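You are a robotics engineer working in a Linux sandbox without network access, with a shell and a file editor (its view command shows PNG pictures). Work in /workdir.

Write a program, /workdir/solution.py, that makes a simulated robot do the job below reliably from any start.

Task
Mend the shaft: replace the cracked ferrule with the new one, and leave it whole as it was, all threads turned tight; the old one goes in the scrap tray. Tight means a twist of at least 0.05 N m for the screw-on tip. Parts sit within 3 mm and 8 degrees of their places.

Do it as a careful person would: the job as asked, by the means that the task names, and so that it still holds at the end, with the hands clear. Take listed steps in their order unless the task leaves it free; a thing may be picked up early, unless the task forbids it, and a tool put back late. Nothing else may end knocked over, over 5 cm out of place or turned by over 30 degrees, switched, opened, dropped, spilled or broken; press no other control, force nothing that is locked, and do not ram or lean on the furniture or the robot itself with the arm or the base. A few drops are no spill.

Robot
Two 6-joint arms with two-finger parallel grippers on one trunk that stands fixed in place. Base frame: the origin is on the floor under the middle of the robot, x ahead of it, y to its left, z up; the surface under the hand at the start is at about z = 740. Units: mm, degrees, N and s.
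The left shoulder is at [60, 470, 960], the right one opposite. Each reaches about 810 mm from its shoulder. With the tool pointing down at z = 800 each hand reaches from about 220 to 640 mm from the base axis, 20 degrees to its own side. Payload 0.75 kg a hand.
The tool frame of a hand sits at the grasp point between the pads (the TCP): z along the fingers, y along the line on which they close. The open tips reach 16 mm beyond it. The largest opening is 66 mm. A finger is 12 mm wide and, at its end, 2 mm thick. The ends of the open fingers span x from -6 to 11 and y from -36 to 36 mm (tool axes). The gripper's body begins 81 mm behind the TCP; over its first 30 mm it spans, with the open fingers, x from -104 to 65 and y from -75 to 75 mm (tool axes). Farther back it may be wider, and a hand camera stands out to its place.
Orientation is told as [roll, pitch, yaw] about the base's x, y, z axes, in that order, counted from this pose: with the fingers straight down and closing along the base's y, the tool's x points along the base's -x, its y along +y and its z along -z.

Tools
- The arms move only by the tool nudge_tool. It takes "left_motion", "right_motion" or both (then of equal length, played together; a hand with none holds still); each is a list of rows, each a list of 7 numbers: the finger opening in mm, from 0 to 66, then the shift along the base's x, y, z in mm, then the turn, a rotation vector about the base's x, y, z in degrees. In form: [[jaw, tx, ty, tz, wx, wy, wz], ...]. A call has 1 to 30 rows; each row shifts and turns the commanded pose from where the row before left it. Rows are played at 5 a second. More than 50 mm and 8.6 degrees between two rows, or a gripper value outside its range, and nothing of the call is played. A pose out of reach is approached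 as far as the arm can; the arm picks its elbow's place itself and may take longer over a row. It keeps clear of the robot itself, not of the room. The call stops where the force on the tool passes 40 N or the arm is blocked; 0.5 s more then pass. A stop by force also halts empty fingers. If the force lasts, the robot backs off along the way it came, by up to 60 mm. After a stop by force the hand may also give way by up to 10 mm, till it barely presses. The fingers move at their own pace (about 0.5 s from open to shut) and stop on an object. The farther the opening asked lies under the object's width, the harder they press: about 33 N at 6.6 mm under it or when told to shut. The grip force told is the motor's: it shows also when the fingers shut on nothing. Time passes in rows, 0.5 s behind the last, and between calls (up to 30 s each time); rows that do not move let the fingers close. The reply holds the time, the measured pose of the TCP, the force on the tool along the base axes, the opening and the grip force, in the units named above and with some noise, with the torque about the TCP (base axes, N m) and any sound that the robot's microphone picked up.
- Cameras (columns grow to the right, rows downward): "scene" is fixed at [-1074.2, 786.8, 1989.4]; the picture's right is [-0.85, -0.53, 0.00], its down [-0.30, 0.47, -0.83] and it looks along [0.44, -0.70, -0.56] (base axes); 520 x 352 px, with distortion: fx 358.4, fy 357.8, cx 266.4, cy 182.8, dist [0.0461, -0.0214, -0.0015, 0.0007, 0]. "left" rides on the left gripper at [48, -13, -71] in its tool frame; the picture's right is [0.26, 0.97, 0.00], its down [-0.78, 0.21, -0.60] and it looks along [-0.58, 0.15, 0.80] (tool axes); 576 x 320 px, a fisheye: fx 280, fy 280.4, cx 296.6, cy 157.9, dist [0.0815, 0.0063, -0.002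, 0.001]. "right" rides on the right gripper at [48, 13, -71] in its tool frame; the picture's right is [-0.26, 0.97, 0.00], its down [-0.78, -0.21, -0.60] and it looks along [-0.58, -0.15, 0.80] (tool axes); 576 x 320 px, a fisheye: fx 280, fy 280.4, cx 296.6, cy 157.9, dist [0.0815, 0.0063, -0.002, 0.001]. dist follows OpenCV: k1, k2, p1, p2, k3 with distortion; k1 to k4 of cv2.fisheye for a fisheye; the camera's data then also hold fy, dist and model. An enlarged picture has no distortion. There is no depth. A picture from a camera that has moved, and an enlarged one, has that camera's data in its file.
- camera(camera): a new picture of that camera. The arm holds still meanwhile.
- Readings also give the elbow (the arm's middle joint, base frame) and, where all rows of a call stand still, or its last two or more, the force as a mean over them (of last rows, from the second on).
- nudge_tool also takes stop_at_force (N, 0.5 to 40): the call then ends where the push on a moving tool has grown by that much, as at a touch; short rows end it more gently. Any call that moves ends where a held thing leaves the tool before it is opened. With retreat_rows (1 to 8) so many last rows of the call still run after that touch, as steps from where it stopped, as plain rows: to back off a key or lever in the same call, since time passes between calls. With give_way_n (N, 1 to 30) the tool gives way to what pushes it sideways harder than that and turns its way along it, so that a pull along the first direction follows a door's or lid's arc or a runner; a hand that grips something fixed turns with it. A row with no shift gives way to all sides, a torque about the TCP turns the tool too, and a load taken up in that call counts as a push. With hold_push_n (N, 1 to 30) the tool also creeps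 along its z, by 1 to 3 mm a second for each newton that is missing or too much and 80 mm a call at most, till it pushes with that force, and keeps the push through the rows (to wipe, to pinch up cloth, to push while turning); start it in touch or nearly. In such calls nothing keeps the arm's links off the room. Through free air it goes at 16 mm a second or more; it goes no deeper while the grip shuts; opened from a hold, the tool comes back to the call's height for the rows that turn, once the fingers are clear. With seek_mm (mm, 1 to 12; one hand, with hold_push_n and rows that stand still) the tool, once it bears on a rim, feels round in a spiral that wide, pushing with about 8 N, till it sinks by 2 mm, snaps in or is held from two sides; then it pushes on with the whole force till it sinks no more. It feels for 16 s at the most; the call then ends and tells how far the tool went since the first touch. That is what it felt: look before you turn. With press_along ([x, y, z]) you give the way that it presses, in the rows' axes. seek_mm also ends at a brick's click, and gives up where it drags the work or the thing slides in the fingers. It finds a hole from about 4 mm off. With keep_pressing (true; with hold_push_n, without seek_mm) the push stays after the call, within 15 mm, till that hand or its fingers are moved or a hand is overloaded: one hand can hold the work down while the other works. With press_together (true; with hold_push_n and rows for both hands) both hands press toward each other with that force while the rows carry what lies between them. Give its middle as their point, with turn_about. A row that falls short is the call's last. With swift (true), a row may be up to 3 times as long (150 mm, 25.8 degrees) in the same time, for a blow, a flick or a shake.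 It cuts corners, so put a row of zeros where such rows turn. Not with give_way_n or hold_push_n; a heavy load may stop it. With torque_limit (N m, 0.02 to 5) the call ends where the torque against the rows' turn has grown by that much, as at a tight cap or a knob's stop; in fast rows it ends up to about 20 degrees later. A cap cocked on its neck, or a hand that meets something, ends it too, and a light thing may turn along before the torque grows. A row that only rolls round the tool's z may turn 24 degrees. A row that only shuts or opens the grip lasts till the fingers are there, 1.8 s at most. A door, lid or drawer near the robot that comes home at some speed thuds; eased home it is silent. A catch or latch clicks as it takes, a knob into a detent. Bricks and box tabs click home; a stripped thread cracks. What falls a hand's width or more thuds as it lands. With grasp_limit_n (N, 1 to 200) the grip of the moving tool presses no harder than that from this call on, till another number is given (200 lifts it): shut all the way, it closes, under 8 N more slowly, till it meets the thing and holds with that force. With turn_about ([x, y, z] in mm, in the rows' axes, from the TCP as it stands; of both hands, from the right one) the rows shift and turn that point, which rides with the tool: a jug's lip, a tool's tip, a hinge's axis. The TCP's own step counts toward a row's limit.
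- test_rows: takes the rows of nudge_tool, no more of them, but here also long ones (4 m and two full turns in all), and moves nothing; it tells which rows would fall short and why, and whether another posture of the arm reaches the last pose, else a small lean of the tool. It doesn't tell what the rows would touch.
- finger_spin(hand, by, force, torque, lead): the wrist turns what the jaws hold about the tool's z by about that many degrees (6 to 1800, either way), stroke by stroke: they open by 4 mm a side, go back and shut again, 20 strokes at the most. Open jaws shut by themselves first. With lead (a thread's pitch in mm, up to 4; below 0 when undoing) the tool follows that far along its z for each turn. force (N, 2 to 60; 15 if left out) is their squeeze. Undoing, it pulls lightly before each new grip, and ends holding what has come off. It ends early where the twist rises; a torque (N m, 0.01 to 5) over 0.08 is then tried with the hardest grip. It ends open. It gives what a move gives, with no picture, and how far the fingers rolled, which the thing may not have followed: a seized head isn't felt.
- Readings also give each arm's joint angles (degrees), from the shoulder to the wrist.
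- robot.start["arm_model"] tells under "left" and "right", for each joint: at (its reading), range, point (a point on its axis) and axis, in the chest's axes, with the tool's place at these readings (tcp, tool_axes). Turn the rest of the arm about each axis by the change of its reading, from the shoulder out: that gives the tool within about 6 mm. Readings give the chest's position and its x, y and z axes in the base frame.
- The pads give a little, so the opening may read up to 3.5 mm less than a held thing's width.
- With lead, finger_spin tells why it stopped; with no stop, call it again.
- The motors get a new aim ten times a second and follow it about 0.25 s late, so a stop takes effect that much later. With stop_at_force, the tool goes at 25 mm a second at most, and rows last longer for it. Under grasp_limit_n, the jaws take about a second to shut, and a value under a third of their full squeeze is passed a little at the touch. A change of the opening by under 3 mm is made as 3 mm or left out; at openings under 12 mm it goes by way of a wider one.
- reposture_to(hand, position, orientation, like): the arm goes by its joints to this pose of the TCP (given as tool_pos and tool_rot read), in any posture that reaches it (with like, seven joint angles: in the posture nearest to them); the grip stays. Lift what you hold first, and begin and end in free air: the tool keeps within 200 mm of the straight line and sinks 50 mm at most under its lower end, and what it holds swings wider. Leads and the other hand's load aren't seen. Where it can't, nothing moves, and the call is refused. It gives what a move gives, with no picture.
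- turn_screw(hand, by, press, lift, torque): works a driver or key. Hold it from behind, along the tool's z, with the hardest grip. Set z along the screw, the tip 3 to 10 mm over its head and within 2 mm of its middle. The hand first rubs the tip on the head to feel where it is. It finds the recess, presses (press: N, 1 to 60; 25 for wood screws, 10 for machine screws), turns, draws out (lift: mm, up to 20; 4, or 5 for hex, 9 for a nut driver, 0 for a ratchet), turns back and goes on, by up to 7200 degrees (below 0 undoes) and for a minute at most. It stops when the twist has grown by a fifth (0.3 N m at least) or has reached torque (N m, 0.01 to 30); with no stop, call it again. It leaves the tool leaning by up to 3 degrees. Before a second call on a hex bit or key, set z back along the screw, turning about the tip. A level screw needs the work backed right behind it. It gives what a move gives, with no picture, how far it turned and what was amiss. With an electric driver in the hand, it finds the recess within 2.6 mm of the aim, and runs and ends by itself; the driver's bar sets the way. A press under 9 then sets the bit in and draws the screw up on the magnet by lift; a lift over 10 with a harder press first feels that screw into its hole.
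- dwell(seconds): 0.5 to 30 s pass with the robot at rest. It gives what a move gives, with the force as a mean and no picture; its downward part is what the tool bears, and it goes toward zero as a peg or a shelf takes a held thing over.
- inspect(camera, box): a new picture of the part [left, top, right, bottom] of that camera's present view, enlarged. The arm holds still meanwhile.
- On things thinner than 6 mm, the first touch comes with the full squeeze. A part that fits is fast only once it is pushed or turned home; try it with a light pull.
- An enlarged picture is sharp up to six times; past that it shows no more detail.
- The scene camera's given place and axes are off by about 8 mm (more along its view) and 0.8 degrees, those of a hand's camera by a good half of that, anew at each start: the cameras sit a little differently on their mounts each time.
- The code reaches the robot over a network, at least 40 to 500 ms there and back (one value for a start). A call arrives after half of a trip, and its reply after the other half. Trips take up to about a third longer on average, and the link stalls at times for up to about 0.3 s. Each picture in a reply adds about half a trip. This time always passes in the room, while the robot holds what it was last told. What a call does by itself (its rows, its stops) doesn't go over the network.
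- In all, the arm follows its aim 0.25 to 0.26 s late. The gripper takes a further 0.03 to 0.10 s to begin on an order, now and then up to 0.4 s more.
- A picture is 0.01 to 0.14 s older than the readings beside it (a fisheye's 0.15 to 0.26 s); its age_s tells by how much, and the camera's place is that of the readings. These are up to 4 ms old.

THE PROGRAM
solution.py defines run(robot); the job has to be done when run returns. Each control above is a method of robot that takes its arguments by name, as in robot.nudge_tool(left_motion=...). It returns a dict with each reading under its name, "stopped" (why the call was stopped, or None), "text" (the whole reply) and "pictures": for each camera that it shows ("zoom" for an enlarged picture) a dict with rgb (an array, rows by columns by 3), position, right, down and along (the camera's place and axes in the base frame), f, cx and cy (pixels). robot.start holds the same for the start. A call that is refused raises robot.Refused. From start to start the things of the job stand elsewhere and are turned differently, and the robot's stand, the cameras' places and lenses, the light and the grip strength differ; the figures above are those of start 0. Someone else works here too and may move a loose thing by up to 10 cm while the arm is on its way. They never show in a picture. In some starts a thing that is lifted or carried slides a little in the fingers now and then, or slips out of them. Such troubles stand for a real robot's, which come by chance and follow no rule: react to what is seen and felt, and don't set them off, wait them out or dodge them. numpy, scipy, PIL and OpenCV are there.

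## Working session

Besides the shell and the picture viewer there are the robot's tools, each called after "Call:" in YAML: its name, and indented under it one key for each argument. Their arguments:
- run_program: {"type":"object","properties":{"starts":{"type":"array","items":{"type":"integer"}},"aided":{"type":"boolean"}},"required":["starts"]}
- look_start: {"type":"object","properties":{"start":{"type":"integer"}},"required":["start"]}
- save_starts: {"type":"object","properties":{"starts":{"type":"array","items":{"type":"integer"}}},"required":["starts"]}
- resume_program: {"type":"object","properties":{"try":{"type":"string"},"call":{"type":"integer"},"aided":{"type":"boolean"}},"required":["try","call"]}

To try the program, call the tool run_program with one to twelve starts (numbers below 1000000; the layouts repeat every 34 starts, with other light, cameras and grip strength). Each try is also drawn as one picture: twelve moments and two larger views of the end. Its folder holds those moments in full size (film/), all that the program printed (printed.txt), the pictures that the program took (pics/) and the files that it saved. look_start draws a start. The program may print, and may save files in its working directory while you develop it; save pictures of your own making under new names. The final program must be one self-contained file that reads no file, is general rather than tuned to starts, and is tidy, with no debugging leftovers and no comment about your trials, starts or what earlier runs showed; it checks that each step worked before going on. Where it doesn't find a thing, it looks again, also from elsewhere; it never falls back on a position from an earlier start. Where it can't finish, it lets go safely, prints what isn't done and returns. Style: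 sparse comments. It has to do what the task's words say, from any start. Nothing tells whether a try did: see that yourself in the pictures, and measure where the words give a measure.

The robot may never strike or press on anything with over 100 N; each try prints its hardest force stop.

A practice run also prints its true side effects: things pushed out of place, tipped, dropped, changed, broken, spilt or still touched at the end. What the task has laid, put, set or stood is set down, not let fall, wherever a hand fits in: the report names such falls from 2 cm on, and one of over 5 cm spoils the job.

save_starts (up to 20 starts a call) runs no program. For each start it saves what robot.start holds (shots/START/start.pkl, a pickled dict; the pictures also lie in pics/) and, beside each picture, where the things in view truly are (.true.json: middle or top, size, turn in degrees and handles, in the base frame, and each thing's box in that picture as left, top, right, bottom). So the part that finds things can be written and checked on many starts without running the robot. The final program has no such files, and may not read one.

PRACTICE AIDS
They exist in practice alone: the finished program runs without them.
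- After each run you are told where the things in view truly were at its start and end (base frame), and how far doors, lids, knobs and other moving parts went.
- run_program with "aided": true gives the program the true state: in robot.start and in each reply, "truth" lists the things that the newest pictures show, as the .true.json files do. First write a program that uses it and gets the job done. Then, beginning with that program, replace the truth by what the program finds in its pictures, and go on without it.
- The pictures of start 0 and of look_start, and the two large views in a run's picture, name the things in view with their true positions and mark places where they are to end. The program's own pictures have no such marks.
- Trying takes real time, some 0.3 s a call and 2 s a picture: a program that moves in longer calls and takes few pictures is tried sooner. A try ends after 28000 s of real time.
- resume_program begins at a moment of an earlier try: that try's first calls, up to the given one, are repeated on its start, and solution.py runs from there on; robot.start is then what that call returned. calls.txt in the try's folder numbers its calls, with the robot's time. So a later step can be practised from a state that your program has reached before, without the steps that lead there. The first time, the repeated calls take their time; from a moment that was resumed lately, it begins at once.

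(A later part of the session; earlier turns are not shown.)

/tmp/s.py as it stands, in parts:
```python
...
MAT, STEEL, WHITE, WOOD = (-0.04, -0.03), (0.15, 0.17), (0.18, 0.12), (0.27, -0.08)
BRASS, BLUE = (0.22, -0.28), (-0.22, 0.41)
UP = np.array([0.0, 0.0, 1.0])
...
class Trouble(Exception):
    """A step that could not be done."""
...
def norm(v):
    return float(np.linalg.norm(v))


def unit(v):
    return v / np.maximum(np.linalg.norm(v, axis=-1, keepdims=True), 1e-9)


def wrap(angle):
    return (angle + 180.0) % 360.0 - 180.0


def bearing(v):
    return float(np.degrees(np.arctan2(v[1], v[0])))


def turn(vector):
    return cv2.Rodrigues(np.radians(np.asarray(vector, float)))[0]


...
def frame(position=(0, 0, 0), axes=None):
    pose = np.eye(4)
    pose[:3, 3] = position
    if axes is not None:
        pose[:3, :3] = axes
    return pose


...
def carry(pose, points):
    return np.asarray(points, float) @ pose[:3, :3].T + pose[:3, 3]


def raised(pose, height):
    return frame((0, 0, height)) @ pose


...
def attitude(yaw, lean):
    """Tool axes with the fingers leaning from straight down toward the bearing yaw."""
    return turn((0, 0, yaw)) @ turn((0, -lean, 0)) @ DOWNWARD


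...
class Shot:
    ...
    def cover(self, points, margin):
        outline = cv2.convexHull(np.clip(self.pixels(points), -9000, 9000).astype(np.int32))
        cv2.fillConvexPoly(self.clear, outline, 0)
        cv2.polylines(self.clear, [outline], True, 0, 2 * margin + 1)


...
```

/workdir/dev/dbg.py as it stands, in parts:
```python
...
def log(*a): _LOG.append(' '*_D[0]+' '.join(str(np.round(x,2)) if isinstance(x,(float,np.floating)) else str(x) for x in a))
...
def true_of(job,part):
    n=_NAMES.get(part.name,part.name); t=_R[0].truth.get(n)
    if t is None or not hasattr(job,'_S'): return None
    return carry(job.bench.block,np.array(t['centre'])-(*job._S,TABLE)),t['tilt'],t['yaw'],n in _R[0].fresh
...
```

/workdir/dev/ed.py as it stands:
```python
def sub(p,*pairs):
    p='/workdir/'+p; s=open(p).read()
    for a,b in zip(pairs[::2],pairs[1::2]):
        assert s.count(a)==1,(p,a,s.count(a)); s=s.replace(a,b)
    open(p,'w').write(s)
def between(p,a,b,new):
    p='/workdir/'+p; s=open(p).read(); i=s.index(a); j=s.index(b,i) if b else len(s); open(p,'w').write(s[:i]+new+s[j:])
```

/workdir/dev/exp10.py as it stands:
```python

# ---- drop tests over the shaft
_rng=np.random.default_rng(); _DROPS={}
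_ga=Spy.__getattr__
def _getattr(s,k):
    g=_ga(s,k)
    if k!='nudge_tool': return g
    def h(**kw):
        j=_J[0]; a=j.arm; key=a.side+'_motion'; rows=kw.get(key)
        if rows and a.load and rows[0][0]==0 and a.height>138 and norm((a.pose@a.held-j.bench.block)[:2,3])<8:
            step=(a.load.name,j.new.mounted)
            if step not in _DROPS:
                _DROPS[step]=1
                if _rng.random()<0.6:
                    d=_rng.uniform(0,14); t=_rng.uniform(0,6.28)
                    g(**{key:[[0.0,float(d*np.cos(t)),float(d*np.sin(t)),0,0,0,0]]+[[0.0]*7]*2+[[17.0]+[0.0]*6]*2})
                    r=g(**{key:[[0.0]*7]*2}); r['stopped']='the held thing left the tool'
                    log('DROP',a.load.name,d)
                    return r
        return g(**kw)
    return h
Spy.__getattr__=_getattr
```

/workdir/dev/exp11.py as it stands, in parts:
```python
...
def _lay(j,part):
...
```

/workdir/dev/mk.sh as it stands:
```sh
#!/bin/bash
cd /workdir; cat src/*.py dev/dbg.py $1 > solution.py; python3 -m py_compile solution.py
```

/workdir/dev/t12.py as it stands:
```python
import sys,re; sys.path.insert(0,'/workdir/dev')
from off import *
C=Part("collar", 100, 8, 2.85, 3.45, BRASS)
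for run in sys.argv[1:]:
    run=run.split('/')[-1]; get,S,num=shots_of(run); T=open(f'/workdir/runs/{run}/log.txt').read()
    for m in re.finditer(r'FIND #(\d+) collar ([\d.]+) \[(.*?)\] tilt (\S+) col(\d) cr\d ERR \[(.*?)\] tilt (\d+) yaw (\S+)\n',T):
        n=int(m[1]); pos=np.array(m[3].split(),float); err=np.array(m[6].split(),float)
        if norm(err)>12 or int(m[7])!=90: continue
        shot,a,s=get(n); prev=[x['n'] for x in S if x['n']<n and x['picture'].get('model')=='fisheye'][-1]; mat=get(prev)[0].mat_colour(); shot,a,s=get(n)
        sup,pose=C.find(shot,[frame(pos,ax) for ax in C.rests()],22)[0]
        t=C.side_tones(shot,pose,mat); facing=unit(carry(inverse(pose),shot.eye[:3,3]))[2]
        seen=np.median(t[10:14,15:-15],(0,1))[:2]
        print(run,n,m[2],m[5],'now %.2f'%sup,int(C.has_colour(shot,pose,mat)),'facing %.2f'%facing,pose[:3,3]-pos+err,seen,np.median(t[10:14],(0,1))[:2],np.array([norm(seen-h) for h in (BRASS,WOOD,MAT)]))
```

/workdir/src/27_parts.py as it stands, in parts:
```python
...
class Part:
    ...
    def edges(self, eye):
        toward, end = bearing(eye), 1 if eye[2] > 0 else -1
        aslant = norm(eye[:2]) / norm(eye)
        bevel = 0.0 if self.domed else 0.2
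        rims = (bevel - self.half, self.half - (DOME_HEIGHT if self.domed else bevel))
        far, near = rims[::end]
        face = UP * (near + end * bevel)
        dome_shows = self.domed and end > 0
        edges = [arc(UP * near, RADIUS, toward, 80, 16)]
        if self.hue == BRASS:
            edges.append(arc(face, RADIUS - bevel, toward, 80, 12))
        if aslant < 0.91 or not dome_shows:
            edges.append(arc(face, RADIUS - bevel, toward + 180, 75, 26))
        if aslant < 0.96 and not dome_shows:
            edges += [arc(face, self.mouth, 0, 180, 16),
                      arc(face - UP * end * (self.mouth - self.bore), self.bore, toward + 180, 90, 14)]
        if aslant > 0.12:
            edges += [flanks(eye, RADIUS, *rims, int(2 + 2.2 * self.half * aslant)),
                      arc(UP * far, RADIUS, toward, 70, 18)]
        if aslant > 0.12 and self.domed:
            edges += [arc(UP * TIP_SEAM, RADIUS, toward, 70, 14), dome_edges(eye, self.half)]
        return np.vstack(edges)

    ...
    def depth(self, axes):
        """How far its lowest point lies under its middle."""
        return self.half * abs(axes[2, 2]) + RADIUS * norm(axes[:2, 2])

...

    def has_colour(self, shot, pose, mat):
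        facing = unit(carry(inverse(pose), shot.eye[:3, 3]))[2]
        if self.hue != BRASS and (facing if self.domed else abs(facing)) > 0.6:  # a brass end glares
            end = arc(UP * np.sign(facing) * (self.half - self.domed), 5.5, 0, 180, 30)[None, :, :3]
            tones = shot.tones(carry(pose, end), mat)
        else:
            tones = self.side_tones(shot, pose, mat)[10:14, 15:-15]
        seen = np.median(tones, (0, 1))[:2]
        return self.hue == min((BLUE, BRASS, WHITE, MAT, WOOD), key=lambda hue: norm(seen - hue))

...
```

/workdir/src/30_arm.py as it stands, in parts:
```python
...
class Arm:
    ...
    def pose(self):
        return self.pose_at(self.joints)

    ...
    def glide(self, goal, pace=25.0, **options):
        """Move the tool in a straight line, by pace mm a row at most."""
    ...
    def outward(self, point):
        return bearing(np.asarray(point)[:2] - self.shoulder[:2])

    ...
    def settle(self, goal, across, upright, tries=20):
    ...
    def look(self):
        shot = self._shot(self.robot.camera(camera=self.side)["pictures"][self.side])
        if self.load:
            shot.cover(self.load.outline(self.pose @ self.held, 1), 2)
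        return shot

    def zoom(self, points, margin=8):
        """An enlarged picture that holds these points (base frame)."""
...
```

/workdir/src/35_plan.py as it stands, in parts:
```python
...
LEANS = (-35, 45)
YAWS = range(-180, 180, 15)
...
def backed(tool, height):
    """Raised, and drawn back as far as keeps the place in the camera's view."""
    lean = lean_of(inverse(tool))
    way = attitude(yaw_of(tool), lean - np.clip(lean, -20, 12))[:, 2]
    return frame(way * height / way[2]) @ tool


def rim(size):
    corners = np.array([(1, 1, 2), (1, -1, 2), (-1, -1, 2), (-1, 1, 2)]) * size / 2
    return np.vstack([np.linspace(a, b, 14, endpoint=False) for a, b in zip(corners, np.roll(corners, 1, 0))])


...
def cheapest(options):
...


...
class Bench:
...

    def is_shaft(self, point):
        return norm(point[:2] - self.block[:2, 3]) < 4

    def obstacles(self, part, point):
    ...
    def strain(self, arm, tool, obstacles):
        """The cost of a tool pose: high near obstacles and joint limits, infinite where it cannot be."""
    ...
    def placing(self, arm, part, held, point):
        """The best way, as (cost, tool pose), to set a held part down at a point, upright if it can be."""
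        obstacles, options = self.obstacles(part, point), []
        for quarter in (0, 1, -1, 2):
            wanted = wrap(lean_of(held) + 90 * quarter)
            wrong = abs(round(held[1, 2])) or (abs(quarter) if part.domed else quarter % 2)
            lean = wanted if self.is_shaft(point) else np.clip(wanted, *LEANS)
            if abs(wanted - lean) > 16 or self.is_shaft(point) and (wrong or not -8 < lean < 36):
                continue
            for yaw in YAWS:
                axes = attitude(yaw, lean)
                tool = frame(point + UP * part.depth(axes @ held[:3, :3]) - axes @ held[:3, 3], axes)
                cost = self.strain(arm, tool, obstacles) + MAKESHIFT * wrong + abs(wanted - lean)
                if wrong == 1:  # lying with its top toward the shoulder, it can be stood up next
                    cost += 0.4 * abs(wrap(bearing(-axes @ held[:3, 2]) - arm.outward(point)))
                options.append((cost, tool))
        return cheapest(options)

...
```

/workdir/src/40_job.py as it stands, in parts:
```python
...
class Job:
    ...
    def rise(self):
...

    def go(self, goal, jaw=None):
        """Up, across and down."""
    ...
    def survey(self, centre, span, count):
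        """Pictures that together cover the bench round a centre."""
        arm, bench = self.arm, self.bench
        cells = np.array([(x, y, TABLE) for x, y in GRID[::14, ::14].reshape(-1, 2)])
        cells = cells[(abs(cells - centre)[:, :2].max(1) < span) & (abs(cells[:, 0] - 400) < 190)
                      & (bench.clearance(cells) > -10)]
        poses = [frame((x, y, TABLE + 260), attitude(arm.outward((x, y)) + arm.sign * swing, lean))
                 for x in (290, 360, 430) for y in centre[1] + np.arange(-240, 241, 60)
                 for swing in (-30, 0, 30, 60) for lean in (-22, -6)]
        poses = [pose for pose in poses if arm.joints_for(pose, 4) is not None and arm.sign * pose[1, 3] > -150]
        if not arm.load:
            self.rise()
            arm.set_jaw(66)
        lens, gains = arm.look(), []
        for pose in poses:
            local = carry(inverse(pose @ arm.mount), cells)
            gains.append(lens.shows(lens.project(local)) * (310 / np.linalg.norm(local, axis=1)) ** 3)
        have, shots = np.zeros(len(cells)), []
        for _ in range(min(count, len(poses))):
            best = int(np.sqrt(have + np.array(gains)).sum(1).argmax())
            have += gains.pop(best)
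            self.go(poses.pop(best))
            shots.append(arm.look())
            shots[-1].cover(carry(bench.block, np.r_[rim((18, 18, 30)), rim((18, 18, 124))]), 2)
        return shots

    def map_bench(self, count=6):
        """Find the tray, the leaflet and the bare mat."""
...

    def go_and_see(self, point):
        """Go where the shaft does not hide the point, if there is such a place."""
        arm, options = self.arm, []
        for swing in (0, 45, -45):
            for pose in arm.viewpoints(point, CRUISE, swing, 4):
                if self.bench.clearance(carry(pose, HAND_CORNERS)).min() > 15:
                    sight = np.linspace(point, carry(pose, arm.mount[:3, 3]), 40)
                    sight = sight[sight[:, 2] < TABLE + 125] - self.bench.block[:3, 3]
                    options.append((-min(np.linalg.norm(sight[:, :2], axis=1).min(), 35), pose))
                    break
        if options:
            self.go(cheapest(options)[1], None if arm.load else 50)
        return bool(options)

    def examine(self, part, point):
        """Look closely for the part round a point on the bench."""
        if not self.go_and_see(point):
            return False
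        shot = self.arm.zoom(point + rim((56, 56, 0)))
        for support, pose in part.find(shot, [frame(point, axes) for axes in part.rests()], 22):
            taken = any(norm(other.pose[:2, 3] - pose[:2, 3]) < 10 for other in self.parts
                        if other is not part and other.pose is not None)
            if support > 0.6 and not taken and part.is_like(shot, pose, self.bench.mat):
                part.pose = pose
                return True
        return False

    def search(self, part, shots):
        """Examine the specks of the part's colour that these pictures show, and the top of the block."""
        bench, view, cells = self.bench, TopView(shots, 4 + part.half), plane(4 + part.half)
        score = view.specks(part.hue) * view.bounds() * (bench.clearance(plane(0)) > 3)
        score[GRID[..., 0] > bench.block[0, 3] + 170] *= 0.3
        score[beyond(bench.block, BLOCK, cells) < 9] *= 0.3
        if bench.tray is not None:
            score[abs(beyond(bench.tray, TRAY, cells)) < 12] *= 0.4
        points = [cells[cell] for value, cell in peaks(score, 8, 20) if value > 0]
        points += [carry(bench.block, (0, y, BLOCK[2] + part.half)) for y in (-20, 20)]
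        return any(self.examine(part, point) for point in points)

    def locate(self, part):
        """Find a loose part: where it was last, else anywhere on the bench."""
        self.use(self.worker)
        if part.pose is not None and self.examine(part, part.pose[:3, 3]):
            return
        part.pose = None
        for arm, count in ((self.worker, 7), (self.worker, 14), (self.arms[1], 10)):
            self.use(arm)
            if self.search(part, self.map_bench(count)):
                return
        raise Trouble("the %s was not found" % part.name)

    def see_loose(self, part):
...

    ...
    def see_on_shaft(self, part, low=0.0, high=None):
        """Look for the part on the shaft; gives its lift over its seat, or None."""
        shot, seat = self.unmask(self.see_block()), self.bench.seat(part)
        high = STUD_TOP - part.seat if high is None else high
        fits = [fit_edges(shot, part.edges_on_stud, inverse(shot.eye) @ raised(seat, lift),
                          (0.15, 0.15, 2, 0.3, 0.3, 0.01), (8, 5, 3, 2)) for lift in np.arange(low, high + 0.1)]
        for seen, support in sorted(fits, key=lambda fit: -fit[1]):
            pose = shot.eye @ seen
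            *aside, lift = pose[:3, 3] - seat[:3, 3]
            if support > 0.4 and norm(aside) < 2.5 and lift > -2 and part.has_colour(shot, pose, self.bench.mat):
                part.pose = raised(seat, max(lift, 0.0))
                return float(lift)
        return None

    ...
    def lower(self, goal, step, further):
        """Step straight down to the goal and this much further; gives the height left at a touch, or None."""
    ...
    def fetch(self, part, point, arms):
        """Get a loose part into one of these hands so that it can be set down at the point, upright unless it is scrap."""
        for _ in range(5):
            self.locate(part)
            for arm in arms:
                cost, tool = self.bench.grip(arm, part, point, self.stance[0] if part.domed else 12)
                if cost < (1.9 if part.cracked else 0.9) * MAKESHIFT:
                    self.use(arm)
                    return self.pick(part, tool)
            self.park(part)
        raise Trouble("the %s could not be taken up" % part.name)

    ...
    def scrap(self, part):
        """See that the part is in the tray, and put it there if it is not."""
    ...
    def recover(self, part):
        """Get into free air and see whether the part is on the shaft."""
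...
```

View /tmp/a.png

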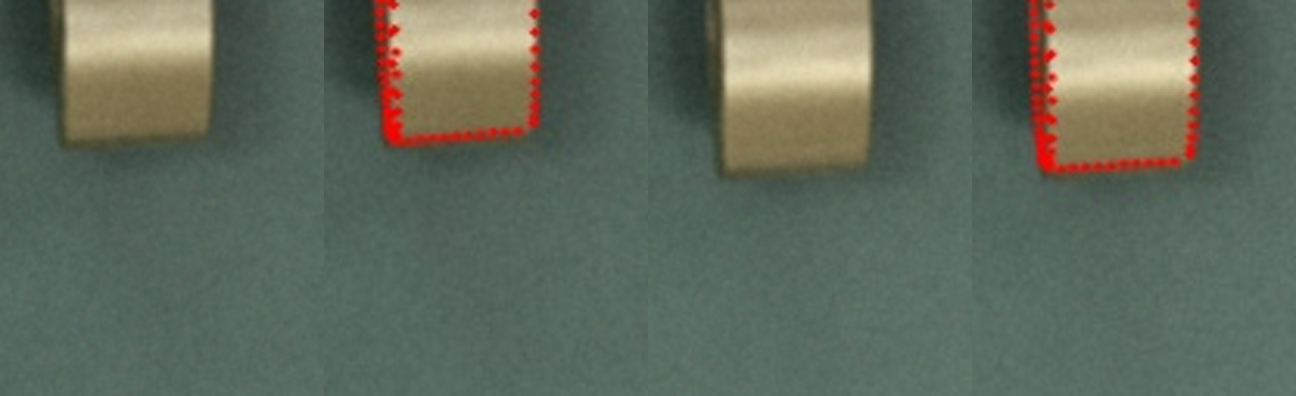

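```bash
cd /workdir && cat > /tmp/e.py <<'EOF'
import sys; sys.path.insert(0,'/workdir/dev')
from ed import *
sub('src/27_parts.py',
'''        if self.hue == BRASS:
''','''        if aslant < 0.96 and self.hue == BRASS:
''',
"if aslant < 0.91 or not dome_shows:","if aslant < (0.91 if dome_shows else 0.992):",
"def has_colour(self, shot, pose, mat):","def has_colour(self, shot, pose, mat, *rivals):",
"min((BLUE, BRASS, WHITE, MAT, WOOD),","min((BLUE, BRASS, WHITE, MAT, *rivals),")
sub('src/35_plan.py',
'''                if wrong == 1:  # lying with its top toward the shoulder, it can be stood up next
                    cost += 0.4 * abs(wrap(bearing(-axes @ held[:3, 2]) - arm.outward(point)))
''','''                if wrong == 1:  # it should lie so that the next grip can stand it up
                    onward = frame(point + 15 * UP, attitude(bearing(-axes @ held[:3, 2]), LEANS[1]))
                    cost += min(self.strain(arm, onward, obstacles), 60)
''',
'''    def is_shaft(self, point):''','''    def hide_shaft(self, shot):
        shot.cover(carry(self.block, np.r_[rim((16, 16, 30)), rim((16, 16, 124))]), 3)
        return shot

    def is_shaft(self, point):''')
sub('src/40_job.py',
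'''            shots.append(arm.look())
            shots[-1].cover(carry(bench.block, np.r_[rim((18, 18, 30)), rim((18, 18, 124))]), 2)
''','''            shots.append(bench.hide_shaft(arm.look()))
''',
'''    def go_and_see(self, point):''','''    def go_and_see(self, point, liked=0):''',
"for swing in (0, 45, -45):\n            for pose in arm.viewpoints","for swing in (liked, 0, 45, -45):\n            for pose in arm.viewpoints",
'''    def examine(self, part, point):
        """Look closely for the part round a point on the bench."""
        if not self.go_and_see(point):
            return False
        shot = self.arm.zoom(point + rim((56, 56, 0)))
''','''    def examine(self, part, point, swing):
        """Look closely for the part round a point on the bench."""
        if not self.go_and_see(point, swing):
            return False
        shot = self.bench.hide_shaft(self.arm.zoom(point + rim((56, 56, 0))))
''',
"def search(self, part, shots):","def search(self, part, shots, swing):",
"self.examine(part, point) for point in points","self.examine(part, point, swing) for point in points",
"if part.pose is not None and self.examine(part, part.pose[:3, 3]):","if part.pose is not None and any(self.examine(part, part.pose[:3, 3], swing) for swing in (0, 45)):",
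"for arm, count in ((self.worker, 7), (self.worker, 14), (self.arms[1], 10)):","for arm, count, swing in ((self.worker, 7, 0), (self.worker, 14, -45), (self.arms[1], 10, 0)):",
"self.search(part, self.map_bench(count))","self.search(part, self.map_bench(count), swing)",
'''            if support > 0.4 and norm(aside) < 2.5 and lift > -2 and part.has_colour(shot, pose, self.bench.mat):
''','''            in_line = norm(aside) < 2.5 and lift > -2
            if support > 0.4 and in_line and part.has_colour(shot, pose, self.bench.mat, WOOD):
''',
'''"""Get a loose part into one of these hands so that it can be set down at the point, upright unless it is scrap."""''',
'''"""Get a loose part into one of these hands with a grip that suits the point where it is to go."""''')
EOF
python3 /tmp/e.py; awk 'length>120' src/*.py; python3 dev/t12.py runs/034_start11 runs/034_start23  2>&1 | cut -c1-75 | head -50;  python3 dev/t6.py odd runs/034_start1 runs/034_start11 | awk '{for(i=1;i<=NF;i++){if($i=="old")o=$(i+1); if($i=="new"&&i>5)n=$(i+1)}; if(n<0.75||n<o-0.05)print}' | head -30
```

```text
034_start11 310 0.58 0 now 0.74 1 facing -0.06 [0.15 1.15 4.  ] [ 0.27 -0.1
034_start11 328 0.61 0 now 0.69 1 facing -0.06 [ 3.09  3.66 -8.57] [ 0.27 -
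034_start11 372 0.59 0 now 0.69 1 facing -0.07 [ 3.03  3.68 -8.18] [ 0.27 -
034_start11 417 0.85 1 now 0.85 1 facing 0.45 [-0.11 -0.1   0.92] [ 0.27 -0
034_start11 422 0.63 0 now 0.67 1 facing -0.07 [ 3.03  3.63 -7.38] [ 0.23 -
034_start11 440 0.59 0 now 0.70 1 facing -0.07 [ 3.47  4.31 -8.71] [ 0.27 -
034_start11 484 0.59 0 now 0.67 1 facing -0.07 [ 3.07  3.71 -8.74] [ 0.27 -
034_start11 521 0.88 1 now 0.88 1 facing 0.45 [-0.05 -0.16  0.51] [ 0.27 -0
034_start11 526 0.61 0 now 0.70 1 facing -0.06 [ 3.1   3.76 -8.69] [ 0.24 -
034_start11 544 0.61 0 now 0.65 1 facing -0.06 [ 3.33  3.86 -9.06] [ 0.27 -
034_start11 588 0.59 0 now 0.80 1 facing -0.07 [-0.52  0.68  4.97] [ 0.27 -
034_start11 626 0.87 1 now 0.87 1 facing 0.46 [-0.18  0.37  0.75] [ 0.28 -0
034_start11 701 0.74 0 now 0.80 1 facing -0.07 [0.46 0.51 3.98] [ 0.23 -0.1
034_start11 719 0.62 0 now 0.67 1 facing -0.06 [ 3.16  3.22 -9.22] [ 0.27 -
034_start11 763 0.63 0 now 0.72 1 facing -0.07 [0.83 0.69 3.94] [ 0.27 -0.1
034_start11 801 0.88 1 now 0.89 1 facing 0.46 [0.19 0.49 0.15] [ 0.27 -0.19
034_start11 805 0.9 0 now 0.91 1 facing -0.83 [1.8  0.84 1.7 ] [ 0.26 -0.17
034_start11 807 0.85 0 now 0.86 1 facing -0.90 [1.8  0.71 1.36] [ 0.25 -0.1
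034_start23 421 0.87 1 now 0.89 1 facing -0.10 [-1.1   2.27  0.67] [ 0.27 -
034_start23 424 0.76 1 now 0.80 1 facing 0.09 [-0.28  1.8  -0.08] [ 0.29 -0
034_start23 426 0.77 1 now 0.81 1 facing 0.11 [0.06 1.43 0.24] [ 0.31 -0.25
034_start23 446 0.8 1 now 0.80 1 facing -0.31 [-2.43 -0.85  0.14] [ 0.29 -0
034_start23 449 0.77 1 now 0.78 1 facing -0.19 [-1.5  -2.16  1.65] [ 0.31 -
034_start23 451 0.8 1 now 0.80 1 facing -0.24 [-1.47 -1.23 -0.77] [ 0.33 -0
034_start23 473 0.8 1 now 0.80 1 facing -0.31 [-2.05 -0.41 -0.08] [ 0.29 -0
034_start23 476 0.86 1 now 0.86 1 facing -0.30 [-1.73 -0.84 -0.74] [ 0.3  -
034_start23 478 0.95 1 now 0.95 1 facing -0.39 [-0.97 -0.58 -0.44] [ 0.32 -
034_start23 565 0.8 1 now 0.81 1 facing -0.30 [-0.35  1.24  1.12] [ 0.29 -0
034_start23 577 0.88 1 now 0.89 1 facing 0.80 [ 0.39  0.97 -0.57] [ 0.3  -0
034_start23 579 0.85 1 now 0.87 1 facing 0.88 [ 0.86  0.36 -0.79] [ 0.3  -0
start1 218 see_ new fe 90 old 0.89 [-1.4 -0.4  0.5] new 0.81 [-1.1 -0.3 -0. ] t90 y60 0.0s
start11 221 see_ tip 90 old 0.66 [ 2.7  0.4 -0.6] new 0.68 [1.3 0.3 0.9] t90 y-76 0.0s
start11 271 see_ tip 90 old 0.75 [ 1.8  1.  -2. ] new 0.71 [ 1.8  1.  -2.2] t90 y-134 0.0s
start11 310 exam collar 90 old 0.58 [ 2.4  3.2 -4.4] new 0.70 [-0.1  1.   4.8] t90 y120 0.0s
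start11 440 exam collar 90 old 0.59 [ 3.   3.8 -6.8] new 0.70 [-0.1  0.9  4.6] t90 y120 0.0s
start11 544 exam collar 90 old 0.61 [ 2.7  3.2 -6.5] new 0.74 [0.7 1.2 3.1] t90 y119 0.0s
start11 719 exam collar 90 old 0.62 [ 2.6  2.6 -6.6] new 0.70 [-0.4 -0.1  4.1] t90 y120 0.0s
start11 763 exam collar 90 old 0.63 [0.8 0.8 1.9] new 0.70 [0.8 0.6 4.2] t90 y119 0.0s
```

```bash
cd /workdir && dev/mk.sh dev/exp10.py
```

```text
(no output)
```

Call:
run_program:
  starts: [3,14,21,19,33,5]
  aided: true

```text
start 3: the program ran to its end; ended at 1840 s after 882 calls; force stops 0; side effects: fr tip on the floor; picture: runs/035_start3/film.png
truly, at the start (base frame, mm): new ferrule middle [479.0, 174.0, 759.0], turned 56.0 degrees; brass collar middle [428.0, 5.0, 844.0], turned -90.0 degrees; screw-on tip middle [428.0, 5.0, 854.0], turned -90.0 degrees; cracked ferrule middle [428.0, 5.0, 830.0], turned -90.0 degrees; scrap top [342.0, -86.0, 744.0], turned -87.0 degrees; scrap tray middle [342.0, -86.0, 752.0], turned -87.0 degrees; tip parts board middle [497.0, 112.0, 747.0], turned -128.0 degrees; green tip tin middle [388.0, 400.0, 749.0], turned -90.0 degrees; ferrule leaflet middle [727.0, -15.0, 873.0], turned -85.0 degrees
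truly, at the end (base frame, mm): new ferrule middle [479.0, 174.0, 759.0], turned 56.0 degrees; brass collar middle [428.0, 5.0, 844.0], turned -90.0 degrees; cracked ferrule middle [428.0, 5.0, 830.0], turned -90.0 degrees; scrap top [342.0, -86.0, 744.0], turned -87.0 degrees; green tip tin middle [388.0, 400.0, 749.0], turned -90.0 degrees; card box right front ear middle [311.0, 502.0, 741.0], turned to -0.0 degrees (shut 90.0, open 0.0); card box right side middle [402.0, 502.0, 741.0], turned to 0.0 degrees (shut 90.0, open 0.0); card box wall top middle [288.0, 610.0, 741.0], turned to -0.0 degrees (shut 90.0, open 0.0); card box front wall middle [313.0, 610.0, 741.0], turned to -0.0 degrees (shut 90.0, open 0.0); card box inner wall middle [264.0, 610.0, 741.0], turned to 0.0 degrees (shut 90.0, open 0.0); card box right back ear middle [489.0, 502.0, 741.0], turned to 0.0 degrees (shut 90.0, open 0.0); card box middle [402.0, 610.0, 741.0], turned -90.0 degrees; card box back wall middle [490.0, 610.0, 741.0], turned to -0.0 degrees (shut 90.0, open 0.0); card box left front ear middle [311.0, 718.0, 741.0], turned to -0.0 degrees (shut 90.0, open 0.0); card box right lid wing middle [575.0, 512.0, 741.0], turned to 0.0 degrees (shut 90.0, open 0.0); card box left side middle [402.0, 718.0, 741.0], turned to 0.0 degrees (shut 90.0, open 0.0)
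truly, parts that move: card box right front ear turns from 90 (shut) to 0 (open) degrees: -0 at the start, -0 to -0 on the way, -0 at the end; card box right side turns from 90 (shut) to 0 (open) degrees: 0 at the start, 0 to 0 on the way, 0 at the end; card box right back ear turns from 90 (shut) to 0 (open) degrees: 0 at the start, 0 to 0 on the way, 0 at the end; card box right lid wing turns from 90 (shut) to 0 (open) degrees: 0 at the start, 0 to 0 on the way, 0 at the end; card box back wall turns from 90 (shut) to 0 (open) degrees: -0 at the start, -0 to -0 on the way, -0 at the end; card box inner wall turns from 90 (shut) to 0 (open) degrees: 0 at the start, 0 to 0 on the way, 0 at the end; card box wall top turns from 90 (shut) to 0 (open) degrees: -0 at the start, -0 to -0 on the way, -0 at the end; card box front wall turns from 90 (shut) to 0 (open) degrees: -0 at the start, -0 to -0 on the way, -0 at the end
#159 trouble: the tip slipped out of the fingers
#308 trouble: the tip was not found
#453 trouble: the tip was not found
#595 trouble: the tip was not found
#738 trouble: the tip was not found
#880 trouble: the tip was not found
Stopped: the tip was not found. Not done: unscrew the tip and set it aside, set the collar aside, take off the cracked ferrule, put it in the scrap tray, fit the new ferrule, fit the collar, screw the tip on tight, check the scrap tray.
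calls 882 sim 1839.8 cpu 93

start 14: the program ran to its end; ended at 708 s after 356 calls; force stops 0; side effects: none; picture: runs/035_start14/film.png
truly, at the start (base frame, mm): new ferrule middle [308.0, 164.0, 759.0], turned 66.0 degrees; brass collar middle [428.0, -45.0, 844.0], turned -90.0 degrees; screw-on tip middle [428.0, -45.0, 854.0], turned -90.0 degrees; cracked ferrule middle [428.0, -45.0, 830.0], turned -90.0 degrees; scrap top [345.0, -153.0, 744.0], turned -121.0 degrees; tip parts board middle [315.0, 111.0, 747.0], turned -62.0 degrees; scrap tray middle [345.0, -153.0, 752.0], turned -121.0 degrees; ferrule leaflet middle [600.0, 81.0, 873.0], turned -92.0 degrees; green tip tin middle [388.0, 350.0, 749.0], turned -90.0 degrees; card box right front ear middle [311.0, 452.0, 741.0], turned to -0.0 degrees (shut 90.0, open 0.0); card box right side middle [401.0, 452.0, 741.0], turned to 0.0 degrees (shut 90.0, open 0.0)
truly, at the end (base frame, mm): new ferrule middle [428.0, -45.0, 830.0], turned 9.0 degrees; brass collar middle [468.0, -43.0, 744.0], turned -95.0 degrees; screw-on tip middle [491.0, -84.0, 746.0], turned 10.0 degrees; cracked ferrule middle [347.0, -154.0, 754.0], turned -165.0 degrees; scrap top [345.0, -153.0, 744.0], turned -121.0 degrees; card box right front ear middle [311.0, 452.0, 741.0], turned to -0.0 degrees (shut 90.0, open 0.0); green tip tin middle [388.0, 350.0, 749.0], turned -90.0 degrees; card box right side middle [401.0, 452.0, 741.0], turned to 0.0 degrees (shut 90.0, open 0.0); card box wall top middle [288.0, 560.0, 741.0], turned to -0.0 degrees (shut 90.0, open 0.0); card box inner wall middle [264.0, 560.0, 741.0], turned to 0.0 degrees (shut 90.0, open 0.0); card box front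 wall middle [313.0, 560.0, 741.0], turned to -0.0 degrees (shut 90.0, open 0.0); card box middle [401.0, 560.0, 741.0], turned -90.0 degrees; card box right back ear middle [489.0, 452.0, 741.0], turned to 0.0 degrees (shut 90.0, open 0.0); card box left front ear middle [311.0, 668.0, 741.0], turned to -0.0 degrees (shut 90.0, open 0.0); card box back wall middle [490.0, 560.0, 741.0], turned to -0.0 degrees (shut 90.0, open 0.0); scrap tray middle [345.0, -153.0, 752.0], turned -121.0 degrees
truly, parts that move: card box right front ear turns from 90 (shut) to 0 (open) degrees: -0 at the start, -0 to -0 on the way, -0 at the end; card box right side turns from 90 (shut) to 0 (open) degrees: 0 at the start, 0 to 0 on the way, 0 at the end; card box right back ear turns from 90 (shut) to 0 (open) degrees: 0 at the start, 0 to 0 on the way, 0 at the end; card box wall top turns from 90 (shut) to 0 (open) degrees: -0 at the start, -0 to -0 on the way, -0 at the end; card box inner wall turns from 90 (shut) to 0 (open) degrees: 0 at the start, 0 to 0 on the way, 0 at the end; card box front wall turns from 90 (shut) to 0 (open) degrees: -0 at the start, -0 to -0 on the way, -0 at the end; card box left front ear turns from 90 (shut) to 0 (open) degrees: -0 at the start, -0 to -0 on the way, -0 at the end; card box back wall turns from 90 (shut) to 0 (open) degrees: -0 at the start, -0 to -0 on the way, -0 at the end
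#151 trouble: the tip slipped out of the fingers
#262 trouble: the new ferrule slipped out of the fingers
#287 trouble: the collar slipped out of the fingers
#313 trouble: no hand can get at the collar
#323 trouble: no hand can get at the collar
#333 trouble: no hand can get at the collar
#343 trouble: no hand can get at the collar
#354 trouble: no hand can get at the collar
Stopped: no hand can get at the collar. Not done: fit the collar, screw the tip on tight, check the scrap tray.
calls 356 sim 707.5 cpu 27

start 21: the program ran to its end; ended at 764 s after 432 calls; force stops 0; side effects: none; picture: runs/035_start21/film.png
truly, at the start (base frame, mm): new ferrule middle [369.0, 180.0, 759.0], turned -143.0 degrees; brass collar middle [378.0, 5.0, 844.0], turned -90.0 degrees; screw-on tip middle [378.0, 5.0, 854.0], turned -90.0 degrees; cracked ferrule middle [378.0, 5.0, 830.0], turned -90.0 degrees; scrap top [390.0, -142.0, 744.0], turned -77.0 degrees; tip parts board middle [384.0, 189.0, 747.0], turned -124.0 degrees; scrap tray middle [390.0, -142.0, 752.0], turned -77.0 degrees; green tip tin middle [338.0, 400.0, 749.0], turned -90.0 degrees; ferrule leaflet middle [643.0, 32.0, 873.0], turned -79.0 degrees; card box right side middle [352.0, 502.0, 741.0], turned to 0.0 degrees (shut 90.0, open 0.0); card box right back ear middle [439.0, 502.0, 741.0], turned to 0.0 degrees (shut 90.0, open 0.0); card box right front ear middle [261.0, 502.0, 741.0], turned to -0.0 degrees (shut 90.0, open 0.0)
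truly, at the end (base frame, mm): new ferrule middle [378.0, 5.0, 830.0], turned -139.0 degrees; brass collar middle [412.0, -15.0, 747.0], turned 29.0 degrees; screw-on tip middle [300.0, -65.0, 746.0], turned -12.0 degrees; cracked ferrule middle [390.0, -146.0, 754.0], turned 167.0 degrees; scrap top [390.0, -143.0, 744.0], turned -77.0 degrees; green tip tin middle [338.0, 400.0, 749.0], turned -90.0 degrees; card box right side middle [352.0, 502.0, 741.0], turned to 0.0 degrees (shut 90.0, open 0.0); card box right back ear middle [439.0, 502.0, 741.0], turned to 0.0 degrees (shut 90.0, open 0.0); card box front wall middle [263.0, 610.0, 741.0], turned to -0.0 degrees (shut 90.0, open 0.0); card box middle [352.0, 610.0, 741.0], turned -90.0 degrees; tip parts board middle [384.0, 189.0, 747.0], turned -124.0 degrees; card box back wall middle [440.0, 610.0, 741.0], turned to -0.0 degrees (shut 90.0, open 0.0); card box right lid wing middle [525.0, 512.0, 741.0], turned to 0.0 degrees (shut 90.0, open 0.0); scrap tray middle [390.0, -143.0, 752.0], turned -77.0 degrees; tip press leaflet middle [698.0, -503.0, 1253.0], turned -90.0 degrees; card box lid middle [523.0, 610.0, 741.0], turned to -0.0 degrees (shut 90.0, open 0.0)
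truly, parts that move: card box right side turns from 90 (shut) to 0 (open) degrees: 0 at the start, 0 to 0 on the way, 0 at the end; card box right back ear turns from 90 (shut) to 0 (open) degrees: 0 at the start, 0 to 0 on the way, 0 at the end; card box right front ear turns from 90 (shut) to 0 (open) degrees: -0 at the start, -0 to -0 on the way, -0 at the end; card box right lid wing turns from 90 (shut) to 0 (open) degrees: 0 at the start, 0 to 0 on the way, 0 at the end; card box back wall turns from 90 (shut) to 0 (open) degrees: -0 at the start, -0 to -0 on the way, -0 at the end; card box front wall turns from 90 (shut) to 0 (open) degrees: -0 at the start, -0 to -0 on the way, -0 at the end; card box wall top turns from 90 (shut) to 0 (open) degrees: -0 at the start, -0 to -0 on the way, -0 at the end; card box inner wall turns from 90 (shut) to 0 (open) degrees: 0 at the start, 0 to 0 on the way, 0 at the end
#162 trouble: the tip slipped out of the fingers
#232 trouble: the cracked ferrule slipped out of the fingers
#337 trouble: the new ferrule slipped out of the fingers
#363 trouble: the collar slipped out of the fingers
#389 trouble: no hand can get at the collar
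#399 trouble: no hand can get at the collar
#409 trouble: no hand can get at the collar
#419 trouble: no hand can get at the collar
#430 trouble: no hand can get at the collar
Stopped: no hand can get at the collar. Not done: fit the collar, screw the tip on tight, check the scrap tray.
calls 432 sim 764.4 cpu 34

start 19: the program ran to its end; ended at 517 s after 319 calls; force stops 0; side effects: none; picture: runs/035_start19/film.png
truly, at the start (base frame, mm): new ferrule middle [306.0, 59.0, 750.0], turned -54.0 degrees; brass collar middle [478.0, 105.0, 844.0], turned -90.0 degrees; screw-on tip middle [478.0, 105.0, 854.0], turned -90.0 degrees; cracked ferrule middle [478.0, 105.0, 830.0], turned -90.0 degrees; scrap top [559.0, 50.0, 744.0], turned -93.0 degrees; tip parts board middle [443.0, 244.0, 747.0], turned -80.0 degrees; green tip tin middle [438.0, 500.0, 749.0], turned -90.0 degrees; scrap tray middle [559.0, 50.0, 752.0], turned -93.0 degrees
truly, at the end (base frame, mm): new ferrule middle [478.0, 105.0, 830.0], turned -45.0 degrees; brass collar middle [572.0, 24.0, 748.0], turned 164.0 degrees; screw-on tip middle [626.0, 127.0, 747.0], turned -164.0 degrees; cracked ferrule middle [522.0, 25.0, 754.0], turned -136.0 degrees; scrap top [559.0, 50.0, 744.0], turned -93.0 degrees; green tip tin middle [438.0, 500.0, 749.0], turned -90.0 degrees; card box right front ear middle [361.0, 602.0, 741.0], turned to -0.0 degrees (shut 90.0, open 0.0); tip parts board middle [443.0, 244.0, 747.0], turned -80.0 degrees; card box right side middle [452.0, 602.0, 741.0], turned to 0.0 degrees (shut 90.0, open 0.0); card box inner wall middle [314.0, 710.0, 741.0], turned to 0.0 degrees (shut 90.0, open 0.0); card box wall top middle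 [338.0, 710.0, 741.0], turned to -0.0 degrees (shut 90.0, open 0.0); card box front wall middle [363.0, 710.0, 741.0], turned to -0.0 degrees (shut 90.0, open 0.0); card box right back ear middle [539.0, 602.0, 741.0], turned to 0.0 degrees (shut 90.0, open 0.0)
truly, parts that move: card box right front ear turns from 90 (shut) to 0 (open) degrees: -0 at the start, -0 to -0 on the way, -0 at the end; card box right side turns from 90 (shut) to 0 (open) degrees: 0 at the start, 0 to 0 on the way, 0 at the end; card box inner wall turns from 90 (shut) to 0 (open) degrees: 0 at the start, 0 to 0 on the way, 0 at the end; card box wall top turns from 90 (shut) to 0 (open) degrees: -0 at the start, -0 to -0 on the way, -0 at the end; card box front wall turns from 90 (shut) to 0 (open) degrees: -0 at the start, -0 to -0 on the way, -0 at the end; card box right back ear turns from 90 (shut) to 0 (open) degrees: 0 at the start, 0 to 0 on the way, 0 at the end
#107 trouble: the tip slipped out of the fingers
#222 trouble: the new ferrule slipped out of the fingers
#247 trouble: the collar slipped out of the fingers
#274 trouble: no hand can get at the collar
#284 trouble: no hand can get at the collar
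#295 trouble: no hand can get at the collar
#306 trouble: no hand can get at the collar
#317 trouble: no hand can get at the collar
Stopped: no hand can get at the collar. Not done: fit the collar, screw the tip on tight, check the scrap tray.
calls 319 sim 516.9 cpu 24

start 33: the program ran to its end; ended at 720 s after 411 calls; force stops 0; side effects: none; picture: runs/035_start33/film.png
truly, at the start (base frame, mm): new ferrule middle [432.0, 77.0, 759.0], turned -54.0 degrees; screw-on tip middle [428.0, -45.0, 854.0], turned -90.0 degrees; cracked ferrule middle [428.0, -45.0, 830.0], turned -90.0 degrees; scrap top [338.0, -47.0, 744.0], turned -165.0 degrees; tip parts board middle [388.0, 127.0, 747.0], turned -96.0 degrees; scrap tray middle [338.0, -47.0, 752.0], turned -165.0 degrees; green tip tin middle [388.0, 350.0, 749.0], turned -90.0 degrees; ferrule leaflet middle [701.0, -12.0, 873.0], turned -83.0 degrees; card box right front ear middle [311.0, 452.0, 741.0], turned to -0.0 degrees (shut 90.0, open 0.0); card box right side middle [401.0, 452.0, 741.0], turned to 0.0 degrees (shut 90.0, open 0.0)
truly, at the end (base frame, mm): new ferrule middle [428.0, -45.0, 830.0], turned -67.0 degrees; brass collar middle [601.0, -69.0, 747.0], turned -41.0 degrees; screw-on tip middle [433.0, -126.0, 746.0], turned -49.0 degrees; cracked ferrule middle [337.0, -44.0, 754.0], turned 178.0 degrees; scrap top [339.0, -45.0, 744.0], turned -165.0 degrees; card box right front ear middle [311.0, 452.0, 741.0], turned to -0.0 degrees (shut 90.0, open 0.0); green tip tin middle [388.0, 350.0, 749.0], turned -90.0 degrees; card box right side middle [401.0, 452.0, 741.0], turned to 0.0 degrees (shut 90.0, open 0.0); card box inner wall middle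 [264.0, 560.0, 741.0], turned to 0.0 degrees (shut 90.0, open 0.0); card box wall top middle [288.0, 560.0, 741.0], turned to -0.0 degrees (shut 90.0, open 0.0); card box front wall middle [313.0, 560.0, 741.0], turned to -0.0 degrees (shut 90.0, open 0.0); card box middle [402.0, 560.0, 741.0], turned -90.0 degrees; card box right back ear middle [489.0, 452.0, 741.0], turned to 0.0 degrees (shut 90.0, open 0.0); card box left front ear middle [311.0, 668.0, 741.0], turned to -0.0 degrees (shut 90.0, open 0.0); card box back wall middle [490.0, 560.0, 741.0], turned to -0.0 degrees (shut 90.0, open 0.0); card box left side middle [402.0, 668.0, 741.0], turned to 0.0 degrees (shut 90.0, open 0.0)
truly, parts that move: card box right front ear turns from 90 (shut) to 0 (open) degrees: -0 at the start, -0 to -0 on the way, -0 at the end; card box right side turns from 90 (shut) to 0 (open) degrees: 0 at the start, 0 to 0 on the way, 0 at the end; card box right back ear turns from 90 (shut) to 0 (open) degrees: 0 at the start, 0 to 0 on the way, 0 at the end; card box wall top turns from 90 (shut) to 0 (open) degrees: -0 at the start, -0 to -0 on the way, -0 at the end; card box inner wall turns from 90 (shut) to 0 (open) degrees: 0 at the start, 0 to 0 on the way, 0 at the end; card box front wall turns from 90 (shut) to 0 (open) degrees: -0 at the start, -0 to -0 on the way, -0 at the end; card box left front ear turns from 90 (shut) to 0 (open) degrees: -0 at the start, -0 to -0 on the way, -0 at the end; card box back wall turns from 90 (shut) to 0 (open) degrees: -0 at the start, -0 to -0 on the way, -0 at the end
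#147 trouble: the tip slipped out of the fingers
#213 trouble: the cracked ferrule slipped out of the fingers
#318 trouble: the new ferrule slipped out of the fingers
#343 trouble: the collar slipped out of the fingers
#369 trouble: no hand can get at the collar
#379 trouble: no hand can get at the collar
#389 trouble: no hand can get at the collar
#399 trouble: no hand can get at the collar
#409 trouble: no hand can get at the collar
Stopped: no hand can get at the collar. Not done: fit the collar, screw the tip on tight, check the scrap tray.
calls 411 sim 720.4 cpu 33

start 5: the program ran to its end; ended at 1027 s after 577 calls; force stops 0; side effects: none; picture: runs/035_start5/film.png
truly, at the start (base frame, mm): new ferrule middle [367.0, 18.0, 750.0], turned 20.0 degrees; brass collar middle [428.0, 55.0, 844.0], turned -90.0 degrees; screw-on tip middle [428.0, 55.0, 854.0], turned -90.0 degrees; cracked ferrule middle [428.0, 55.0, 830.0], turned -90.0 degrees; scrap top [322.0, -84.0, 744.0], turned -64.0 degrees; scrap tray middle [322.0, -84.0, 752.0], turned -64.0 degrees; tip parts board middle [303.0, 197.0, 747.0], turned -104.0 degrees; ferrule leaflet middle [673.0, 125.0, 873.0], turned -74.0 degrees; green tip tin middle [388.0, 450.0, 749.0], turned -90.0 degrees
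truly, at the end (base frame, mm): new ferrule middle [428.0, 55.0, 830.0], turned 119.0 degrees; brass collar middle [428.0, 55.0, 844.0], turned -64.0 degrees; screw-on tip middle [428.0, 55.0, 854.0], turned -17.0 degrees; cracked ferrule middle [325.0, -88.0, 754.0], turned -121.0 degrees; scrap top [322.0, -84.0, 744.0], turned -64.0 degrees; green tip tin middle [388.0, 450.0, 749.0], turned -90.0 degrees; card box right front ear middle [311.0, 552.0, 741.0], turned to -0.0 degrees (shut 90.0, open 0.0); tip parts board middle [303.0, 197.0, 747.0], turned -104.0 degrees; card box right side middle [401.0, 552.0, 741.0], turned to 0.0 degrees (shut 90.0, open 0.0); card box inner wall middle [264.0, 660.0, 741.0], turned to 0.0 degrees (shut 90.0, open 0.0); card box wall top middle [288.0, 660.0, 741.0], turned to -0.0 degrees (shut 90.0, open 0.0); card box front wall middle [313.0, 660.0, 741.0], turned to -0.0 degrees (shut 90.0, open 0.0); card box right back ear middle [489.0, 552.0, 741.0], turned to 0.0 degrees (shut 90.0, open 0.0)
truly, parts that move: card box right back ear turns from 90 (shut) to 0 (open) degrees: 0 at the start, 0 to 0 on the way, 0 at the end; card box right side turns from 90 (shut) to 0 (open) degrees: 0 at the start, 0 to 0 on the way, 0 at the end; card box right front ear turns from 90 (shut) to 0 (open) degrees: -0 at the start, -0 to -0 on the way, -0 at the end; card box inner wall turns from 90 (shut) to 0 (open) degrees: 0 at the start, 0 to 0 on the way, 0 at the end; card box wall top turns from 90 (shut) to 0 (open) degrees: -0 at the start, -0 to -0 on the way, -0 at the end; card box front wall turns from 90 (shut) to 0 (open) degrees: -0 at the start, -0 to -0 on the way, -0 at the end; card box right lid wing turns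 from 90 (shut) to 0 (open) degrees: 0 at the start, 0 to 0 on the way, 0 at the end
#103 trouble: the tip slipped out of the fingers
#143 trouble: the collar slipped out of the fingers
#230 trouble: the new ferrule slipped out of the fingers
The shaft is mended and the cracked ferrule is in the scrap tray.
calls 577 sim 1027.3 cpu 37
```

```bash
cd /workdir && python3 - <<'EOF'
s=open('dev/exp11.py').read()
s=s[:s.index('_rng=')]+'''
def _drag(j,part,lean,rel,way):
    b,arm=j.bench,j.worker
    j.locate(part); p0=np.array(true_of(j,part)[0]); obs=b.obstacles(part,part.pose[:3,3])
    def at(y): return frame(part.pose[:3,3]+UP*part.depth(part.pose),attitude(y,lean))@frame((-8.6,0,-16))
    Y=YAWS if rel is None else [bearing(part.pose[:,2])+rel+k for k in(0,180)]
    c,y=cheapest([(b.strain(arm,at(y),obs),y) for y in Y])
    if c==np.inf: raise Trouble('no drag')
    j.go(backed(at(y),40),5); j.see_loose(part)
    arm.glide(backed(at(y),15),10); j.see_loose(part)
    arm.settle(raised(at(y),4),1,1.5,6)
    h=j.lower(at(y),1.0,5)
    sh=turn(UP*(y+way))@(25,0,0)
    arm.glide(frame(sh-UP*1.5)@arm.pose,2.5,free=False)
    j.rise(); j.locate(part); t=true_of(j,part); d=t[0]-p0
    log('DRAG',part.name,'lean',lean,'rel',rel,'way',way,'touch',h,'moved',d@unit(sh),'aside',norm(np.cross(d,unit(sh))),'tilt',t[1])
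_to=Job.scrap; _done=[]
def _scrap(j,old):
    _to(j,old)
    for part in (j.collar,j.tip,j.new):
        for lean,rel,way in [(30,None,180),(30,None,0),(30,0,180),(30,90,0),(30,45,90)]:
            try:
                if rel is not None: _lay(j,part)
                _drag(j,part,lean,rel,way)
            except Trouble: j.recover(None)
    raise RuntimeError('end')
Job.scrap=_scrap
'''
open('dev/exp12.py','w').write(s)
EOF
dev/mk.sh dev/exp12.py
```

```text
(no output)
```

Call:
run_program:
  starts: [23]
  aided: true

```text
start 23: the program ran to its end; ended at 735 s after 456 calls; force stops 0; side effects: none; picture: runs/036_start23/film.png
truly, at the start (base frame, mm): new ferrule middle [326.0, -56.0, 750.0], turned -94.0 degrees; brass collar middle [378.0, -95.0, 844.0], turned -90.0 degrees; screw-on tip middle [378.0, -95.0, 854.0], turned -90.0 degrees; cracked ferrule middle [378.0, -95.0, 830.0], turned -90.0 degrees; scrap top [356.0, -256.0, 744.0], turned -64.0 degrees; tip parts board middle [362.0, 86.0, 747.0], turned -74.0 degrees; scrap tray middle [356.0, -256.0, 752.0], turned -64.0 degrees; green tip tin middle [338.0, 300.0, 749.0], turned -90.0 degrees; tip press leaflet middle [698.0, -603.0, 1253.0], turned -90.0 degrees; ferrule leaflet middle [658.0, -36.0, 873.0], turned -71.0 degrees
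truly, at the end (base frame, mm): new ferrule middle [327.0, -53.0, 750.0], turned -88.0 degrees; brass collar middle [429.0, -193.0, 747.0], turned -134.0 degrees; screw-on tip middle [473.0, -140.0, 747.0], turned 179.0 degrees; cracked ferrule middle [359.0, -255.0, 754.0], turned -105.0 degrees; scrap top [356.0, -256.0, 744.0], turned -64.0 degrees; card box right front ear middle [261.0, 402.0, 741.0], turned to -0.0 degrees (shut 90.0, open 0.0); card box right side middle [351.0, 402.0, 741.0], turned to 0.0 degrees (shut 90.0, open 0.0); card box front wall middle [263.0, 510.0, 741.0], turned to -0.0 degrees (shut 90.0, open 0.0); card box wall top middle [238.0, 510.0, 741.0], turned to -0.0 degrees (shut 90.0, open 0.0); card box inner wall middle [214.0, 510.0, 741.0], turned to 0.0 degrees (shut 90.0, open 0.0); green tip tin middle [338.0, 300.0, 749.0], turned -90.0 degrees; card box middle [352.0, 510.0, 741.0], turned -90.0 degrees; card box right back ear middle [439.0, 402.0, 741.0], turned to 0.0 degrees (shut 90.0, open 0.0); scrap tray middle [356.0, -256.0, 752.0], turned -64.0 degrees; card box back wall middle [440.0, 510.0, 741.0], turned to -0.0 degrees (shut 90.0, open 0.0); card box left front ear middle [261.0, 618.0, 741.0], turned to -0.0 degrees (shut 90.0, open 0.0)
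truly, parts that move: card box right side turns from 90 (shut) to 0 (open) degrees: 0 at the start, 0 to 0 on the way, 0 at the end; card box right front ear turns from 90 (shut) to 0 (open) degrees: -0 at the start, -0 to -0 on the way, -0 at the end; card box front wall turns from 90 (shut) to 0 (open) degrees: -0 at the start, -0 to -0 on the way, -0 at the end; card box wall top turns from 90 (shut) to 0 (open) degrees: -0 at the start, -0 to -0 on the way, -0 at the end; card box right back ear turns from 90 (shut) to 0 (open) degrees: 0 at the start, 0 to 0 on the way, 0 at the end; card box right lid wing turns from 90 (shut) to 0 (open) degrees: 0 at the start, 0 to 0 on the way, 0 at the end; card box inner wall turns from 90 (shut) to 0 (open) degrees: 0 at the start, 0 to 0 on the way, 0 at the end; card box back wall turns from 90 (shut) to 0 (open) degrees: -0 at the start, -0 to -0 on the way, -0 at the end
#262 trouble: no drag
#446 trouble: a place is out of the right arm's reach
#449 trouble: a place is out of the right arm's reach
#452 trouble: a place is out of the right arm's reach
Stopped: end. Not done: put it in the scrap tray, fit the new ferrule, fit the collar, screw the tip on tight, check the scrap tray.
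calls 456 sim 734.8 cpu 19
```

```bash
cd /workdir && grep -E "DRAG|TROUBLE" runs/036_start23/log.txt
```

```text
DRAG collar lean 30 rel None way 180 touch 0.06 moved 1.93 aside 0.51 tilt 0
DRAG collar lean 30 rel None way 0 touch -0.07 moved 3.48 aside 1.98 tilt 0
DRAG collar lean 30 rel 0 way 180 touch -0.36 moved -0.87 aside 0.5 tilt 90
TROUBLE no drag
DRAG collar lean 30 rel 45 way 90 touch 0.43 moved 4.72 aside 7.19 tilt 90
DRAG tip lean 30 rel None way 180 touch 0.14 moved 24.01 aside 1.86 tilt 0
DRAG tip lean 30 rel None way 0 touch 0.15 moved 2.0 aside 0.01 tilt 0
DRAG tip lean 30 rel 0 way 180 touch -0.44 moved -3.99 aside 1.05 tilt 90
DRAG tip lean 30 rel 90 way 0 touch 0.19 moved 1.0 aside 1.0 tilt 90
DRAG tip lean 30 rel 45 way 90 touch 0.44 moved 3.3 aside 6.93 tilt 90
DRAG new ferrule lean 30 rel None way 180 touch -0.06 moved -1.14 aside 3.42 tilt 0
DRAG new ferrule lean 30 rel None way 0 touch -0.54 moved -0.96 aside 0.26 tilt 0
 TROUBLE a place is out of the right arm's reach
 TROUBLE a place is out of the right arm's reach
 TROUBLE a place is out of the right arm's reach
```

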